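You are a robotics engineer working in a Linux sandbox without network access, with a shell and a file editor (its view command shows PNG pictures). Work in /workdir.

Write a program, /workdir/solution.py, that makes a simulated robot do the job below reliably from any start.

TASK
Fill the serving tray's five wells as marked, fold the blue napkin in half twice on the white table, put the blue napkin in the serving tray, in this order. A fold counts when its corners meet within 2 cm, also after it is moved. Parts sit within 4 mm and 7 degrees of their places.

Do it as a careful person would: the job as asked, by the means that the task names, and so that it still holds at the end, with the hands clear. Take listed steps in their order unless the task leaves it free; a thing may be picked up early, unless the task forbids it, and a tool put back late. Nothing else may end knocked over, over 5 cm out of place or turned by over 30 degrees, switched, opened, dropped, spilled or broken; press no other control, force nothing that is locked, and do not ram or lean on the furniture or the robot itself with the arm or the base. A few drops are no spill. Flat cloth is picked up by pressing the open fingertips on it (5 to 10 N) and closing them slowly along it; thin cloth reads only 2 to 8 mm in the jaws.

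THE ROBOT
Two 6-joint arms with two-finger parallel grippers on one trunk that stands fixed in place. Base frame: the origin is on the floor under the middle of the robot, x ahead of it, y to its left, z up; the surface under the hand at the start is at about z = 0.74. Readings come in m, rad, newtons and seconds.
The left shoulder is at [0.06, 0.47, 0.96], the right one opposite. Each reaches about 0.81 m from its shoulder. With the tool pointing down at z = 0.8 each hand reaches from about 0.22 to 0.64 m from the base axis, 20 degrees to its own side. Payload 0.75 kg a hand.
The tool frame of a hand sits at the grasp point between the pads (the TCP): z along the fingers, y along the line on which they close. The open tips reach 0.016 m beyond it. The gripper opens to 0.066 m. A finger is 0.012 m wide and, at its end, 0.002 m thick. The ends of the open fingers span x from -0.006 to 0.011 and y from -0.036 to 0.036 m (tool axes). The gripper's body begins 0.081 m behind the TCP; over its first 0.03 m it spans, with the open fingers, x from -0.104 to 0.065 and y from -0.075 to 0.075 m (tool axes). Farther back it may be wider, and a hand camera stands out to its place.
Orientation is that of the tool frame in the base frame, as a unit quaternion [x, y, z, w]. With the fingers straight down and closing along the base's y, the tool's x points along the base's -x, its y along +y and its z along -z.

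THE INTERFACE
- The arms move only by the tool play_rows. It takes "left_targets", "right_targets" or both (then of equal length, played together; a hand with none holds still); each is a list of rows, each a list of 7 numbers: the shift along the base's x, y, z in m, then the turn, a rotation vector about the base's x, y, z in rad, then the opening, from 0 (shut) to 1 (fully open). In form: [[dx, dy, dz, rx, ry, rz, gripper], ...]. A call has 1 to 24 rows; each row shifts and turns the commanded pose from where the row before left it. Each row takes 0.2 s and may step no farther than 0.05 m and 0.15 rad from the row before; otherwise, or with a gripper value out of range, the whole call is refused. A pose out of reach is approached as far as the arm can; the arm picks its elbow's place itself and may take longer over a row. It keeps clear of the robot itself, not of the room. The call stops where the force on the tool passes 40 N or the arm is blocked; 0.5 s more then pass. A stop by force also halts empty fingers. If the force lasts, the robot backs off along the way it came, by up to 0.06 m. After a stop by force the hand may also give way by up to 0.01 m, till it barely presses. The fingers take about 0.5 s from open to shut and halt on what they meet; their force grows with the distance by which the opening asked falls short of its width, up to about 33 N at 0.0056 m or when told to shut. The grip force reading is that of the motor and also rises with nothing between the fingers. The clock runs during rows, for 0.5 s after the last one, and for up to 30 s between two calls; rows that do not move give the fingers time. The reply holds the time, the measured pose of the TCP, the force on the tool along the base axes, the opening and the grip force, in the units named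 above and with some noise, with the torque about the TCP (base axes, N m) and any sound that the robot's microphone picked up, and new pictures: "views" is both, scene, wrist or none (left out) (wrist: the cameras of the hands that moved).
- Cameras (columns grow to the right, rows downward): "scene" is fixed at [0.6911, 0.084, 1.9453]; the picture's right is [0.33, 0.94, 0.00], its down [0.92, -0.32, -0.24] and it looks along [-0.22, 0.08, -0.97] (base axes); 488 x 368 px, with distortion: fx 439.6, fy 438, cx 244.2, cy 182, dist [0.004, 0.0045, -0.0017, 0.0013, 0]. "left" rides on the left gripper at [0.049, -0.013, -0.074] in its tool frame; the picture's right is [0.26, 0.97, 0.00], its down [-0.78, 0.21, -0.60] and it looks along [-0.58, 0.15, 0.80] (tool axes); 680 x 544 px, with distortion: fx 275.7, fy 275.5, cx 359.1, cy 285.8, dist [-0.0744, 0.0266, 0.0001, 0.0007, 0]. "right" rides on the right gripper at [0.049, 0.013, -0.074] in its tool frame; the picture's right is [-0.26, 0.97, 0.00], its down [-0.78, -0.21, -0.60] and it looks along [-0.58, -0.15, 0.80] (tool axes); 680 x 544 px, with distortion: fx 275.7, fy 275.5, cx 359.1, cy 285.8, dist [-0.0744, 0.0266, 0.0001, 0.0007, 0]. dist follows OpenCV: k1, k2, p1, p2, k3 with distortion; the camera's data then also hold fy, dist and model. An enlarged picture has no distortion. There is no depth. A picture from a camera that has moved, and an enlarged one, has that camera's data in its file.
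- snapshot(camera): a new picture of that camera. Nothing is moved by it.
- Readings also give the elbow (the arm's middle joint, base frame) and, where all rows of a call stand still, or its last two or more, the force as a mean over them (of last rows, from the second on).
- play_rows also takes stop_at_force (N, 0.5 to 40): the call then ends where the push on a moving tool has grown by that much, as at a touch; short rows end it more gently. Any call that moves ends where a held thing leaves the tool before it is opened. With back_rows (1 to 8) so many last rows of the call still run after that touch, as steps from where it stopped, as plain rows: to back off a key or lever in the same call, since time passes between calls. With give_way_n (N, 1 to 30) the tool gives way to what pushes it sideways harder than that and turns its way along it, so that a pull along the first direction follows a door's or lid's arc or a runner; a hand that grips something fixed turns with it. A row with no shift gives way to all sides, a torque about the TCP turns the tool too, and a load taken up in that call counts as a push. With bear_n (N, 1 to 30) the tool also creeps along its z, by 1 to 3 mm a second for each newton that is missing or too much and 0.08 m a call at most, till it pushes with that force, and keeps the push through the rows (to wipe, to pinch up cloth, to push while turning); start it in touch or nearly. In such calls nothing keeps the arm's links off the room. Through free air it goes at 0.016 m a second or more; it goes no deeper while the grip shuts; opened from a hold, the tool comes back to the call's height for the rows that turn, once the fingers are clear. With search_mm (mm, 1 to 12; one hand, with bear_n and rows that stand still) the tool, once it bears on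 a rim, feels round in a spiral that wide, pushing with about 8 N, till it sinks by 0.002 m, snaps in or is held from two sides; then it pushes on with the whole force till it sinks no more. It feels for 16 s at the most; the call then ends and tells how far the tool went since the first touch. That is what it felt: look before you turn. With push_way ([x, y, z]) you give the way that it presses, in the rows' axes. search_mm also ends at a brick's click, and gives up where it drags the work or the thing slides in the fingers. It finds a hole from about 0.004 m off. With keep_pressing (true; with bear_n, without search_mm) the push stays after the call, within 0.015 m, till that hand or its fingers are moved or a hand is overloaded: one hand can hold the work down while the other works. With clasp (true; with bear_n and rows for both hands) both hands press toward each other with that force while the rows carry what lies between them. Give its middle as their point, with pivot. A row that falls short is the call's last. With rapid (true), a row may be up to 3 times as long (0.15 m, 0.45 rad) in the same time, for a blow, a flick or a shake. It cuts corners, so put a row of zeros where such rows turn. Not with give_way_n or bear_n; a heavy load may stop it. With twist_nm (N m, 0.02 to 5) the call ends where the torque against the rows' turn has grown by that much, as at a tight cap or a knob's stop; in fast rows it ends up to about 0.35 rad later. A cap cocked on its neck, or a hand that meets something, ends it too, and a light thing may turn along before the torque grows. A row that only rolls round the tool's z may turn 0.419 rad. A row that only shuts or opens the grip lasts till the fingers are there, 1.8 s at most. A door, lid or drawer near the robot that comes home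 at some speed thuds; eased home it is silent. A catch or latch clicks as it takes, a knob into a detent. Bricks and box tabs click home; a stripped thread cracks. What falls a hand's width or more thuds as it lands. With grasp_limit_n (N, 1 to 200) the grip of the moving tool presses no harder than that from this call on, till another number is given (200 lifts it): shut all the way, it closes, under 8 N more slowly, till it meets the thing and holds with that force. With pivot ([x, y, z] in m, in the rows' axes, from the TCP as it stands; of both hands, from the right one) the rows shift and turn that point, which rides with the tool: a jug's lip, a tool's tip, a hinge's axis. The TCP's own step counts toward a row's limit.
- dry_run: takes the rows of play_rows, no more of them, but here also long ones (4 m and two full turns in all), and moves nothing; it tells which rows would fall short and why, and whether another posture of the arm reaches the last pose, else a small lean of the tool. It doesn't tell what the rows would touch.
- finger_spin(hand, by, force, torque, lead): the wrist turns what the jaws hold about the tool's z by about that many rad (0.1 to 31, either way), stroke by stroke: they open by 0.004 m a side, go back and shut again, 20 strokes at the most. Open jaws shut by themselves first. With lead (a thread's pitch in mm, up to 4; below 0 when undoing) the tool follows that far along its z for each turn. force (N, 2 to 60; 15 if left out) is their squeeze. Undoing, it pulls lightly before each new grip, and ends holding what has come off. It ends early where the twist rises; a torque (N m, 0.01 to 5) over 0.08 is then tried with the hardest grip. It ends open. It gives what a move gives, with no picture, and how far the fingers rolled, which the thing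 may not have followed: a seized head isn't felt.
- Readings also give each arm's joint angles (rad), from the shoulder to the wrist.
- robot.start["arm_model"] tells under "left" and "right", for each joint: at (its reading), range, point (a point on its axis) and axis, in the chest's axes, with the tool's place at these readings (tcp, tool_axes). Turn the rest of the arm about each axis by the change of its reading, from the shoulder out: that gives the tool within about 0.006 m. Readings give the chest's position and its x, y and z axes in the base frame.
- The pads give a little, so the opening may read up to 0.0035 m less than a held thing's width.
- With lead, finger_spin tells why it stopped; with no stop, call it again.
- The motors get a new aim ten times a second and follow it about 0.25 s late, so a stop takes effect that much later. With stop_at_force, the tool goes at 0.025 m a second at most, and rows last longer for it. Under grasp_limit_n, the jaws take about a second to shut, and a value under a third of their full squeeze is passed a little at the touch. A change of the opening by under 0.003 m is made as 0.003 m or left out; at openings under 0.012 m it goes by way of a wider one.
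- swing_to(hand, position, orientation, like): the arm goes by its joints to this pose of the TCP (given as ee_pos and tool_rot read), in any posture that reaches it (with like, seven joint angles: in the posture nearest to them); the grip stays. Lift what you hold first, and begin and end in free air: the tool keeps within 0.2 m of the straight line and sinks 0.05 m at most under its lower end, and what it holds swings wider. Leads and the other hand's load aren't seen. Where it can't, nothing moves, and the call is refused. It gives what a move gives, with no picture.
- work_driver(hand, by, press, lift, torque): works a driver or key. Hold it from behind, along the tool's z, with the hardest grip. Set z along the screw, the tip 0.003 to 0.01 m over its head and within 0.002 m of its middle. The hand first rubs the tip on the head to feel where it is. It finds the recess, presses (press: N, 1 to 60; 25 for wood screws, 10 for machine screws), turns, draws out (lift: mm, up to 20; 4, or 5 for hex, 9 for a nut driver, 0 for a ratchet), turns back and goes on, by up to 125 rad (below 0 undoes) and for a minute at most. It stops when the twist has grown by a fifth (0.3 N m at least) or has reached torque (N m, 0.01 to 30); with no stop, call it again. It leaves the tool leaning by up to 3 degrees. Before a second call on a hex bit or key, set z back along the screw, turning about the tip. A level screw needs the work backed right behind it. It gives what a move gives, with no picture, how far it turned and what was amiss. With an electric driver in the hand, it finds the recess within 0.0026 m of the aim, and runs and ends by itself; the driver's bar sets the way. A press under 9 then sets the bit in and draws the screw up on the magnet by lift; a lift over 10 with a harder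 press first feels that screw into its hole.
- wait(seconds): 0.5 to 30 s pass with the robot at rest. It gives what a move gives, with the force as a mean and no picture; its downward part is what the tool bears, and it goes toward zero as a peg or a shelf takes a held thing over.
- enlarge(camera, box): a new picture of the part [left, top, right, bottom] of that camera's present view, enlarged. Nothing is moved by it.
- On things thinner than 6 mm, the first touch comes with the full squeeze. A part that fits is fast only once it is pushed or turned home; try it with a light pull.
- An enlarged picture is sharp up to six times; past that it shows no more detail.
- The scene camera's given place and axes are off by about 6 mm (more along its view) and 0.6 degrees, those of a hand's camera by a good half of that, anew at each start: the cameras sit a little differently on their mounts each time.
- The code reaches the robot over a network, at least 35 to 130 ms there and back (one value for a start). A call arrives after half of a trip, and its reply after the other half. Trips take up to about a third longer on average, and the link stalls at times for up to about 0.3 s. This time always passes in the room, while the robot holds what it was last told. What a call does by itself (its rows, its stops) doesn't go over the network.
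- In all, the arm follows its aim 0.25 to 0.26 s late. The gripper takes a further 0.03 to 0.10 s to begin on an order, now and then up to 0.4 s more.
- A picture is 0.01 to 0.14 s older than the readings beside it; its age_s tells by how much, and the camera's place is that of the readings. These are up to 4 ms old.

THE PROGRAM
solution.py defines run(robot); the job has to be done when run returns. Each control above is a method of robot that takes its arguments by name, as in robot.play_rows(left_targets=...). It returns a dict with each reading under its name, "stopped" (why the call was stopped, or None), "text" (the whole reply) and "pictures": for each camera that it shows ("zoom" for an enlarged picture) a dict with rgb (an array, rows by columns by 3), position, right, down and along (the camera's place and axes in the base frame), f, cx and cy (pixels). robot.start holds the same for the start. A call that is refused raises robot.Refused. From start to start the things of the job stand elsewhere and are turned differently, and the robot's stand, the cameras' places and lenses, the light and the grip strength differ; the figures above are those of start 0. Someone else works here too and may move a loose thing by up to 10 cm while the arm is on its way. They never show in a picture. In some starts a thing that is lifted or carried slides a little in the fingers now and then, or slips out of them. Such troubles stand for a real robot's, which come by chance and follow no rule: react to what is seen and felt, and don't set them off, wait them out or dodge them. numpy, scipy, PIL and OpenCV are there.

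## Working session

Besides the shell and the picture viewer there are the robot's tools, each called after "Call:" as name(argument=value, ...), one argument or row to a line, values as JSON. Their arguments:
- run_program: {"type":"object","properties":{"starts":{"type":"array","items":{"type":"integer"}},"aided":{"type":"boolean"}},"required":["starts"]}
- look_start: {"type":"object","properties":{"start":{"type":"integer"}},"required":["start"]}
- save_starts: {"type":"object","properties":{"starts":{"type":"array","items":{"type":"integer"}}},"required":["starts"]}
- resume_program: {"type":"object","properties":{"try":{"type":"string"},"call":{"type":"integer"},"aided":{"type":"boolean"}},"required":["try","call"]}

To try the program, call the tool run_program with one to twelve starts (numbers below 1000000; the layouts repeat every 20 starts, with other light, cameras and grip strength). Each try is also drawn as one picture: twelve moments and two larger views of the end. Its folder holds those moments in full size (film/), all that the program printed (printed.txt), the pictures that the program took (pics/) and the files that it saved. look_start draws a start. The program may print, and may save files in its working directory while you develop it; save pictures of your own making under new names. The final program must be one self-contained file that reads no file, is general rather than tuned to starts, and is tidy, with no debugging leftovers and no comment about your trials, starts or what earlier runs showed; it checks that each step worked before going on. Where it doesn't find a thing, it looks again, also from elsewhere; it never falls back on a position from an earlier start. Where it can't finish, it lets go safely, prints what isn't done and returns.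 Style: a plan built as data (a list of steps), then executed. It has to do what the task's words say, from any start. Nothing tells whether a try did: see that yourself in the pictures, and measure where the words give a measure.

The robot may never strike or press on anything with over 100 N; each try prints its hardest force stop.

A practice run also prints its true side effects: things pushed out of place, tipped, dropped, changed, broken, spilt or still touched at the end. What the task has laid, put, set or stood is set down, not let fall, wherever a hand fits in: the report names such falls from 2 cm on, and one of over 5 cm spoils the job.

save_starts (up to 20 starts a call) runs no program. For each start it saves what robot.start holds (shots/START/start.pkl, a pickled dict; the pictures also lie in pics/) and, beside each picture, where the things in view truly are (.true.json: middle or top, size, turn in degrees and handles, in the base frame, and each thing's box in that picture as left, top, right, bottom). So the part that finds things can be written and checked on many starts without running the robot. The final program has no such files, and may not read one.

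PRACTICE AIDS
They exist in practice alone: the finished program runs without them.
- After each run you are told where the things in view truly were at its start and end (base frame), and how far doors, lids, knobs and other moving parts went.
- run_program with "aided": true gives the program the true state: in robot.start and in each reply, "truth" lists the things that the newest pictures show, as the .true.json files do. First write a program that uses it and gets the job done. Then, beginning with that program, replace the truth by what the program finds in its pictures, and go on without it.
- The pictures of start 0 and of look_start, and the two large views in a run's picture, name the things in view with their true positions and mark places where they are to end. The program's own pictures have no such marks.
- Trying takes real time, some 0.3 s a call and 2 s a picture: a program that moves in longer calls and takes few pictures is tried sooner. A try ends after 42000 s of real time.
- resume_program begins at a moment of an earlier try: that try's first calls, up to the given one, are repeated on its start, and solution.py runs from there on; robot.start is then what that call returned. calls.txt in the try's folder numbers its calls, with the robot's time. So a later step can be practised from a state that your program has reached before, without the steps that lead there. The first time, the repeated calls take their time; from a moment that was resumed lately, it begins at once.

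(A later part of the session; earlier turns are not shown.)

```bash
cd /workdir; cat src/a_geom.py; cat src/c_cloth_see.py src/z_dev.py
```

```text
"""Fills the serving tray's wells, folds the napkin twice and lays it in the tray."""
import re

import cv2
import numpy as np
from scipy import ndimage
from scipy.optimize import least_squares
from scipy.spatial.transform import Rotation

HANDS = ("left", "right")
UP = np.array([0.0, 0.0, 1.0])
TABLE_Z = 0.74


# ---------------------------------------------------------------- geometry

def turn(vector):
    return Rotation.from_rotvec(vector).as_matrix()


def turn_vector(matrix):
    return Rotation.from_matrix(matrix[:3, :3]).as_rotvec()


def pose(position=(0, 0, 0), axes=None):
    result = np.eye(4)
    result[:3, 3] = position
    if axes is not None:
        result[:3, :3] = axes[:3, :3]
    return result


def inverse(frame):
    return pose(-frame[:3, :3].T @ frame[:3, 3], frame[:3, :3].T)


def apply(frame, points):
    return np.asarray(points, float) @ frame[:3, :3].T + frame[:3, 3]


def nudged(frame, step, pivot=None):
    """The frame shifted by step[:3] and turned by step[3:] about the pivot (default: its origin)."""
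    pivot = frame[:3, 3] if pivot is None else pivot
    rotation = turn(step[3:6])
    return pose(pivot + step[:3] + rotation @ (frame[:3, 3] - pivot), rotation @ frame[:3, :3])


def gap(frame, other):
    """The step that takes the frame to the other one."""
    return np.r_[other[:3, 3] - frame[:3, 3], turn_vector(other[:3, :3] @ frame[:3, :3].T)]


def unit(vectors):
    return vectors / (np.linalg.norm(vectors, axis=-1, keepdims=True) + 1e-12)


def heading(vector):
    return np.arctan2(vector[1], vector[0])


def level(angle):
    return np.array([np.cos(angle), np.sin(angle), 0.0])


def wrap(angle):
    return (angle + np.pi) % (2 * np.pi) - np.pi


def pointing_down(yaw, lean=0.0):
    """Tool axes with the hand camera facing along yaw and the fingers leaning that way."""
    return turn(UP * yaw) @ turn([0, -lean, 0]) @ np.diag([-1.0, 1.0, -1.0])


def grid(*axes):
    return np.stack(np.meshgrid(*axes, indexing="ij"), -1).reshape(-1, len(axes))


# ---------------------------------------------------------------- pictures

class View:
    """A picture together with its lens and the place of its camera."""

    def __init__(self, picture):
        self.rgb = np.asarray(picture["rgb"], np.float32)
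        self.size = np.array(self.rgb.shape[1::-1])
        axes = np.stack([picture["right"], picture["down"], picture["along"]], 1)
        self.camera = pose(picture["position"], Rotation.from_matrix(axes).as_matrix())
        self.focal = np.array([picture["f"], picture.get("fy", picture["f"])])
        self.middle = np.array([picture["cx"], picture["cy"]])
        self.dist = np.array(picture.get("dist", np.zeros(5)), float)
        self.hidden = np.zeros(self.rgb.shape[:2], np.uint8)
        self.white = np.percentile(self.rgb[::4, ::4, 1], 95)
        self._blurred = {}

    def project(self, points, camera=None):
        local = apply(inverse(self.camera if camera is None else camera), points)
        return self.pixels(local)

    def pixels(self, local):
        depth = np.maximum(local[..., 2], 0.3 * np.linalg.norm(local, axis=-1))
        x, y = local[..., 0] / depth, local[..., 1] / depth
        k1, k2, p1, p2, k3 = self.dist
        r = x * x + y * y
        gain = 1 + r * (k1 + r * (k2 + r * k3))
        bent = np.stack([x * gain + 2 * p1 * x * y + p2 * (r + 2 * x * x),
                         y * gain + p1 * (r + 2 * y * y) + 2 * p2 * x * y], -1)
        return bent * self.focal + self.middle

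    def on_plane(self, pixels, height, camera=None):
        camera = self.camera if camera is None else camera
        flat = (np.asarray(pixels, float).reshape(-1, 1, 2) - self.middle) / self.focal
        flat = cv2.undistortPoints(flat, np.eye(3), self.dist).reshape(-1, 2)
        rays = np.c_[flat, np.ones(len(flat))] @ camera[:3, :3].T
        return camera[:3, 3] + rays * ((height - camera[2, 3]) / rays[:, 2:])

    def sees(self, pixels, margin=3):
        inside = ((pixels > margin) & (pixels < self.size - 1 - margin)).all(-1)
        index = np.clip(pixels, 0, self.size - 1).astype(int)
        return inside & (self.hidden[index[..., 1], index[..., 0]] == 0)

    def colour(self, pixels, blur=0.7):
        if blur not in self._blurred:
            self._blurred[blur] = cv2.GaussianBlur(self.rgb, (0, 0), blur)
        return sample(self._blurred[blur], pixels)


def sample(image, pixels):
    """The image's values at these pixel positions, interpolated."""
    flat = np.asarray(pixels, np.float32).reshape(-1, 2)
    padded = np.pad(flat, ((0, -len(flat) % 1024 or 1024 * (len(flat) == 0)), (0, 0))).reshape(-1, 1024, 2)
    values = cv2.remap(image, padded, None, cv2.INTER_LINEAR, borderMode=cv2.BORDER_REPLICATE)
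    return values.reshape(-1, *image.shape[2:])[:len(flat)].reshape(*np.shape(pixels)[:-1], *image.shape[2:])


class Edges:
    """Points on a thing's edges, each with its direction and its look.

    A look is the change of log colour from the edge's left to its right, then the least brightness of its lighter
    side as a share of the picture's white.
    """

    def __init__(self, points=(), tangents=(), looks=()):
        self.points, self.tangents = np.reshape(points, (-1, 3)), np.reshape(tangents, (-1, 3))
        self.looks = np.reshape(looks, (-1, 4))

    def __len__(self):
        return len(self.points)

    def __add__(self, other):
        return Edges(np.r_[self.points, other.points], np.r_[self.tangents, other.tangents],
                     np.r_[self.looks, other.looks])

    def __getitem__(self, index):
        return Edges(self.points[index], self.tangents[index], self.looks[index])

    def moved(self, frame):
        return Edges(apply(frame, self.points), self.tangents @ frame[:3, :3].T, self.looks)

    @staticmethod
    def line(start, end, look, count):
        start, end = np.array(start, float), np.array(end, float)
        shares = (np.arange(count)[:, None] + 1) / (count + 1)
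        return Edges(start + shares * (end - start), [unit(end - start)] * count, [look] * count)

    @staticmethod
    def circle(middle, radius, look, count):
        angles = np.arange(count) * 2 * np.pi / count
        radial = np.stack([np.cos(angles), np.sin(angles), 0 * angles], 1)
        return Edges(middle + radius * radial, np.cross(UP, radial), [look] * count)

    def in_picture(self, view, camera):
        """Pixel positions, and the unit normals that point to each edge's right."""
        pixels = view.project(self.points, camera)
        along = unit(view.project(self.points + 1e-4 * self.tangents, camera) - pixels)
        return pixels, np.stack([-along[:, 1], along[:, 0]], 1)


def likeness(view, left, right, looks):
    """Near 1 where the colours left and right of an edge have the expected look, 0 or less where they don't."""
    seen, expected = np.log((right + 8) / (left + 8)), looks[..., :3]
    dot = np.einsum("...i,...i", seen, expected)
    power = (expected ** 2).sum(-1)
    astray = np.maximum(np.einsum("...i,...i", seen, seen) - dot ** 2 / power, 0) / power
    score = np.clip(dot / power, -0.3, 1.0) - 1.5 * np.minimum(np.sqrt(astray), 0.4) * (dot > 0)
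    light = np.maximum(left[..., 1], right[..., 1]) >= looks[..., 3] * view.white
    return np.where(light, score, np.minimum(score, 0))


def locate_edges(view, edges, camera, radius):
    """Where each edge lies in the picture, sought along its normal; also which were in view and which were found."""
    pixels, normals = edges.in_picture(view, camera)
    offsets = np.arange(-radius - 2, radius + 2.01, 0.5)
    colours = view.colour(pixels[:, None] + normals[:, None] * offsets[:, None])
    score = likeness(view, colours[:, :-8], colours[:, 8:], edges.looks[:, None])
    slope = np.maximum(((colours[:, 6:-2] - colours[:, 2:-6]) * unit(edges.looks[:, None, :3])).sum(-1), 0)
    offsets = offsets[4:-4]
    merit = np.maximum(score, 0) * np.sqrt(slope) * np.exp(-0.5 * (offsets / (radius + 1)) ** 2)
    best = merit.argmax(1)
    near = slope * (abs(offsets - offsets[best][:, None]) <= 2)
    weights = np.maximum(near - 0.6 * near.max(1, keepdims=True), 0) + 1e-9 * (offsets == offsets[best][:, None])
    shift = (weights * offsets).sum(1) / weights.sum(1)
    visible = view.sees(pixels + 3 * normals) & view.sees(pixels - 3 * normals)
    found = visible & (score[np.arange(len(best)), best] > 0.25) & (abs(shift) < radius - 0.25)
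    return pixels + normals * shift[:, None], normals, visible, found


class Fit:
    """Parameters refined till a model's edges lie on those of a picture.

    edges_at(parameters) gives the edges and camera_at(parameters) the camera's pose among them. The parameters are
    scaled so that each is expected to be about 1 or less, and are held toward zero by that much.
    """

    def __init__(self, view, edges_at, camera_at, guess, radii=(8, 5, 3, 3)):
        x = np.array(guess, float)
        for radius in radii:
            targets, normals, visible, found = locate_edges(view, edges_at(x), camera_at(x), radius)

            def misfit(y):
                return ((view.project(edges_at(y).points, camera_at(y)) - targets) * normals).sum(1)[found]

            errors = misfit(x)
            slopes = np.stack([(misfit(x + 1e-3 * row) - errors) * 1e3 for row in np.eye(len(x))], 1)
            for _ in range(4):
                weights = 1 / (1 + (errors / (0.25 * radius)) ** 2) / 1.5 ** 2
                normal = slopes.T @ (slopes * weights[:, None]) + np.eye(len(x))
                x -= np.linalg.solve(normal, slopes.T @ (weights * errors) + x)
                errors = misfit(x)
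        self.x, self.covariance = x, np.linalg.inv(normal)
        self.count = int((abs(errors) < 1.2).sum())
        self.share = self.count / max(visible.sum(), 1)


def best_camera(view, edges, camera, pivot, steps, width):
    """Of the camera's poses after these steps about the pivot, the one under which the edges match best."""
    edges = edges[view.sees(view.project(edges.points, camera), -20)]
    if len(edges) < 10:
        return camera
    edges = edges[::len(edges) // 200 + 1]
    _, normals = edges.in_picture(view, camera)
    scores = []
    for chunk in np.array_split(steps, len(steps) // 400 + 1):
        turns = Rotation.from_rotvec(chunk[:, 3:]).as_matrix()
        places = pivot + chunk[:, :3] + turns @ (camera[:3, 3] - pivot)
        pixels = view.pixels((edges.points - places[:, None]) @ (turns @ camera[:3, :3]))
        left, right = (view.colour(pixels + side * width * normals, width / 2) for side in (-1, 1))
        scores.append((likeness(view, left, right, edges.looks) * view.sees(pixels)).sum(1))
    return nudged(camera, steps[np.concatenate(scores).argmax()], pivot)


# ---------------------------------------------------------------- seeing the napkin

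CLOTH_Z = TABLE_Z + 0.0015
CHECK_LOOK = (0.85, 0.52, 0.17, 0.25)
CHECK_PITCH, STRIPE, CHECKS = 0.0603, 0.0133, 6
HALF_SIDE = CHECKS * CHECK_PITCH / 2
WORK_AREA = ((0.16, -0.42), (0.86, 0.62))


class Map:
    """A picture redrawn as seen from straight above, on a level plane; rows run along x and columns along y."""

    def __init__(self, view, low, high, height, cell=0.001):
        self.low, self.cell, self.height = np.array(low[:2], float), cell, height
        axes = [np.arange(a, b, cell) for a, b in zip(low[:2], high[:2])]
        self.points = grid(*axes, [height]).reshape(len(axes[0]), len(axes[1]), 3)
        pixels = view.project(self.points)
        self.seen = view.sees(pixels, 0)
        self.rgb = view.colour(pixels, 0.5) * self.seen[..., None]
        bright = self.rgb[self.seen] if self.seen.any() else np.ones((1, 3))
        self.white = np.median(bright[bright.min(1) >= np.percentile(bright.min(1), 85)], 0)
        self.shade = self.rgb / np.maximum(self.white, 1)

    def place(self, columns_rows):
        cells = np.asarray(columns_rows, float).reshape(-1, 2)[:, ::-1]
        return np.c_[self.low + cells * self.cell, np.full(len(cells), self.height)]

    def cells(self, points):
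        return ((np.asarray(points)[..., :2] - self.low) / self.cell)[..., ::-1]

    def blueness(self):
        red, _, blue = np.moveaxis(self.shade, -1, 0)
        return (blue - red) / (blue + red + 0.1)


def check_edges(plan):
    """The outlines of the napkin's dark squares."""
    dark = plan.blueness() > 0.27
    red = cv2.GaussianBlur(plan.shade[..., 0], (0, 0), 0.8)
    slope = np.stack(np.gradient(cv2.GaussianBlur(red, (0, 0), 1.2))[::-1], -1)
    edges = Edges()
    for outline in cv2.findContours(dark.astype(np.uint8), cv2.RETR_LIST, cv2.CHAIN_APPROX_NONE)[0]:
        if cv2.contourArea(outline) * plan.cell ** 2 < 4e-4:
            continue
        cells = outline[::8, 0].astype(np.float32)
        outward = unit(sample(slope, cells))
        offsets = np.arange(-4, 4.1, 0.25)
        rise = np.maximum(np.gradient(sample(red, cells[:, None] + outward[:, None] * offsets[:, None]), axis=1), 0)
        weights = np.maximum(rise - 0.5 * rise.max(1, keepdims=True), 0) + 1e-9
        cells = cells + outward * ((weights * offsets).sum(1) / weights.sum(1))[:, None]
        across = np.c_[outward[:, ::-1], np.zeros(len(cells))]
        edges += Edges(plan.place(cells), np.cross(UP, across), [CHECK_LOOK] * len(cells))[rise.sum(1) > 0.2]
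    return edges


def flat(point, yaw):
    """A frame on the table."""
    return pose([point[0], point[1], TABLE_Z], turn(UP * yaw))


def rigid_fit(points, places):
    """The level shift and turn that take the points closest to the places."""
    a, b = points - points.mean(0), places - places.mean(0)
    rotation = turn(UP * np.arctan2(np.cross(a, b)[:, 2].sum(), (a * b)[:, :2].sum()))
    return pose(places.mean(0) - rotation @ points.mean(0), rotation)


class Cloth:
    """What a picture shows of the napkin: its outline, the middles of its whole dark squares, and their edges."""

    def __init__(self, view, height=CLOTH_Z, area=WORK_AREA):
        self.plan = plan = Map(view, *area, height)
        self.blue = blue = cv2.GaussianBlur(plan.blueness(), (0, 0), 1.0) * (plan.shade[..., 2] > 0.3)
        cloth = cv2.morphologyEx((blue > 0.045).astype(np.uint8), cv2.MORPH_CLOSE, np.ones((5, 5)))
        labels, count = ndimage.label(cv2.morphologyEx(cloth, cv2.MORPH_OPEN, np.ones((3, 3))))
        darks = ndimage.sum(blue > 0.27, labels, np.arange(count + 1))
        if darks[1:].max(initial=0) * plan.cell ** 2 < 0.003:
            raise Trouble("the napkin is not in sight")
        mask = ndimage.binary_fill_holes(labels == 1 + darks[1:].argmax())
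        self.outline = plan.place(cv2.findContours(mask.astype(np.uint8), cv2.RETR_EXTERNAL, cv2.CHAIN_APPROX_NONE)[0][0])
        self.share = mask.sum() * plan.cell ** 2 / (2 * HALF_SIDE) ** 2
        self.edges = check_edges(plan)
        red = cv2.GaussianBlur(plan.shade[..., 0], (0, 0), 0.8)
        dark = mask & (red < (np.median(red[mask & (blue > 0.27)]) + np.median(red[mask & (blue < 0.2)])) / 2)
        dark = cv2.morphologyEx(dark.astype(np.uint8), cv2.MORPH_OPEN, np.ones((7, 7)))
        _, _, stats, middles = cv2.connectedComponentsWithStats(dark)
        sizes = stats[:, cv2.CC_STAT_AREA] * (plan.cell / (CHECK_PITCH - STRIPE)) ** 2
        self.squares = plan.place(middles[(sizes > 0.8) & (sizes < 1.25)])

    def box(self):
        """The frame of the smallest rectangle round the outline, turned by 45 degrees at most, and its sides."""
        corners = cv2.boxPoints(cv2.minAreaRect(self.outline[:, :2].astype(np.float32)))
        frame = flat(corners.mean(0), wrap(4 * heading(corners[1] - corners[0])) / 4)
        return frame, np.ptp(apply(inverse(frame), self.outline), axis=0)[:2]

    def blueness_at(self, points):
        return sample(self.blue, self.plan.cells(points))


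class Weave:
    """The napkin's own shape, taken while it lies open: where its threads run, in a frame at its middle."""

    def __init__(self, cloth):
        frame, _ = cloth.box()
        if len(cloth.squares) < 30:
            raise Trouble("the napkin is not seen lying open")
        local = apply(inverse(frame), cloth.squares)[:, :2]
        index = np.round((local - (local.min(0) + local.max(0)) / 2) / CHECK_PITCH - 0.5) + 0.5
        self.threads = np.c_[index * CHECK_PITCH, np.zeros(len(index))]
        for axis, way in enumerate(np.eye(3)[:2]):
            beyond = [cloth.squares[index[:, axis] * side > 2] + side * CHECK_PITCH / 2 * frame[:3, axis] for side in (-1, 1)]
            low, high = (np.median(cloth.blueness_at(points)) for points in beyond)
            self.threads += np.sign(low - high) * STRIPE / 2 * way
        self.frame = rigid_fit(self.threads, cloth.squares)
        self.squares = apply(inverse(self.frame), cloth.squares)
        nearness = self.nearness(self.threads)
        self.weights = np.linalg.solve(nearness + 0.01 * np.eye(len(nearness)), self.squares - self.threads)

    def nearness(self, threads):
        distances = np.linalg.norm(np.reshape(threads, (-1, 1, 3)) - self.threads, axis=2)
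        return np.exp(-0.5 * (distances / 0.08) ** 2)

    def at(self, along, across):
        """Where the point that far from the middle, counted along the threads, lies in the napkin's frame."""
        threads = np.stack(np.broadcast_arrays(along, across, 0.0), -1)
        return threads + (self.nearness(threads) @ self.weights).reshape(threads.shape)

    def top_layer(self, cloth, guess, uppermost):
        """The napkin's frame as it lies for the part that is uppermost (a test on thread places), from a guess."""
        own = self.squares[uppermost(self.threads)]
        for reach in (0.029, 0.015, 0.006):
            distances = np.linalg.norm(apply(guess, own)[:, None] - cloth.squares, axis=2)
            matched = distances.min(1, initial=1) < reach
            if matched.sum() < max(2, len(own) / 2):
                raise Trouble("the napkin's top layer does not lie flat")
            guess = rigid_fit(own[matched], cloth.squares[distances.argmin(1)[matched]])
        return guess


# ---- development aids
import time, os, pickle
np.set_printoptions(precision=1, suppress=True, linewidth=200)
T0 = time.time()
CALLS = [0]
TRUTH = {}
LOG = open("log.txt", "w") if "runs" in os.getcwd() else None
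def say(*a): print(*a, file=LOG, flush=True)
def note(*a): say("   ", *a)
def trace(body, reply, plans):
    odd = [l for l in reply["text"].split("\n") if not l.startswith(("left_", "right_", "chest", "t:")) and "joints allow" not in l]
    o = f'[{CALLS[0]}] t={reply["t"]:.1f} ({time.time()-T0:.0f})'
    for arm in plans: o += f' | {arm.name[0]} {1e3*arm.tool[:3,3]} F{arm.force} T{100*arm.torque} w{1e3*arm.width:.1f}'
    say(o, *odd, reply["stopped"] or "")
class Spy:
    def __init__(s, robot):
        s._r = robot; s.start = robot.start; s.Refused = robot.Refused; s.log = [("start", {}, robot.start)]; s._see(robot.start)
    def _see(s, r):
        seen = set()
        for t in r.get("truth") or []:
            if t["name"] not in seen: TRUTH[t["name"]] = t; seen.add(t["name"])
    def __getattr__(s, name):
        def call(**k):
            r = getattr(s._r, name)(**k); CALLS[0] += 1; s._see(r); s.log.append((name, k, r)); return r
        return call
def nap(tag=""):
    t = TRUTH.get("blue napkin")
    if t is None: return
    c = np.array(t["own_corners"]); d = lambda i, j: round(1e3 * np.linalg.norm(c[i] - c[j]))
    say("    NAPKIN", tag, (1e3 * c).round().astype(int).tolist(), t["top_z"], t["lies_open"], "d03 d12 d01 d23 d02 d13", d(0, 3), d(1, 2), d(0, 1), d(2, 3), d(0, 2), d(1, 3)); return c
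def start_number():
    import re
    return int(re.search(r"start(\d+)", os.getcwd()).group(1))
```

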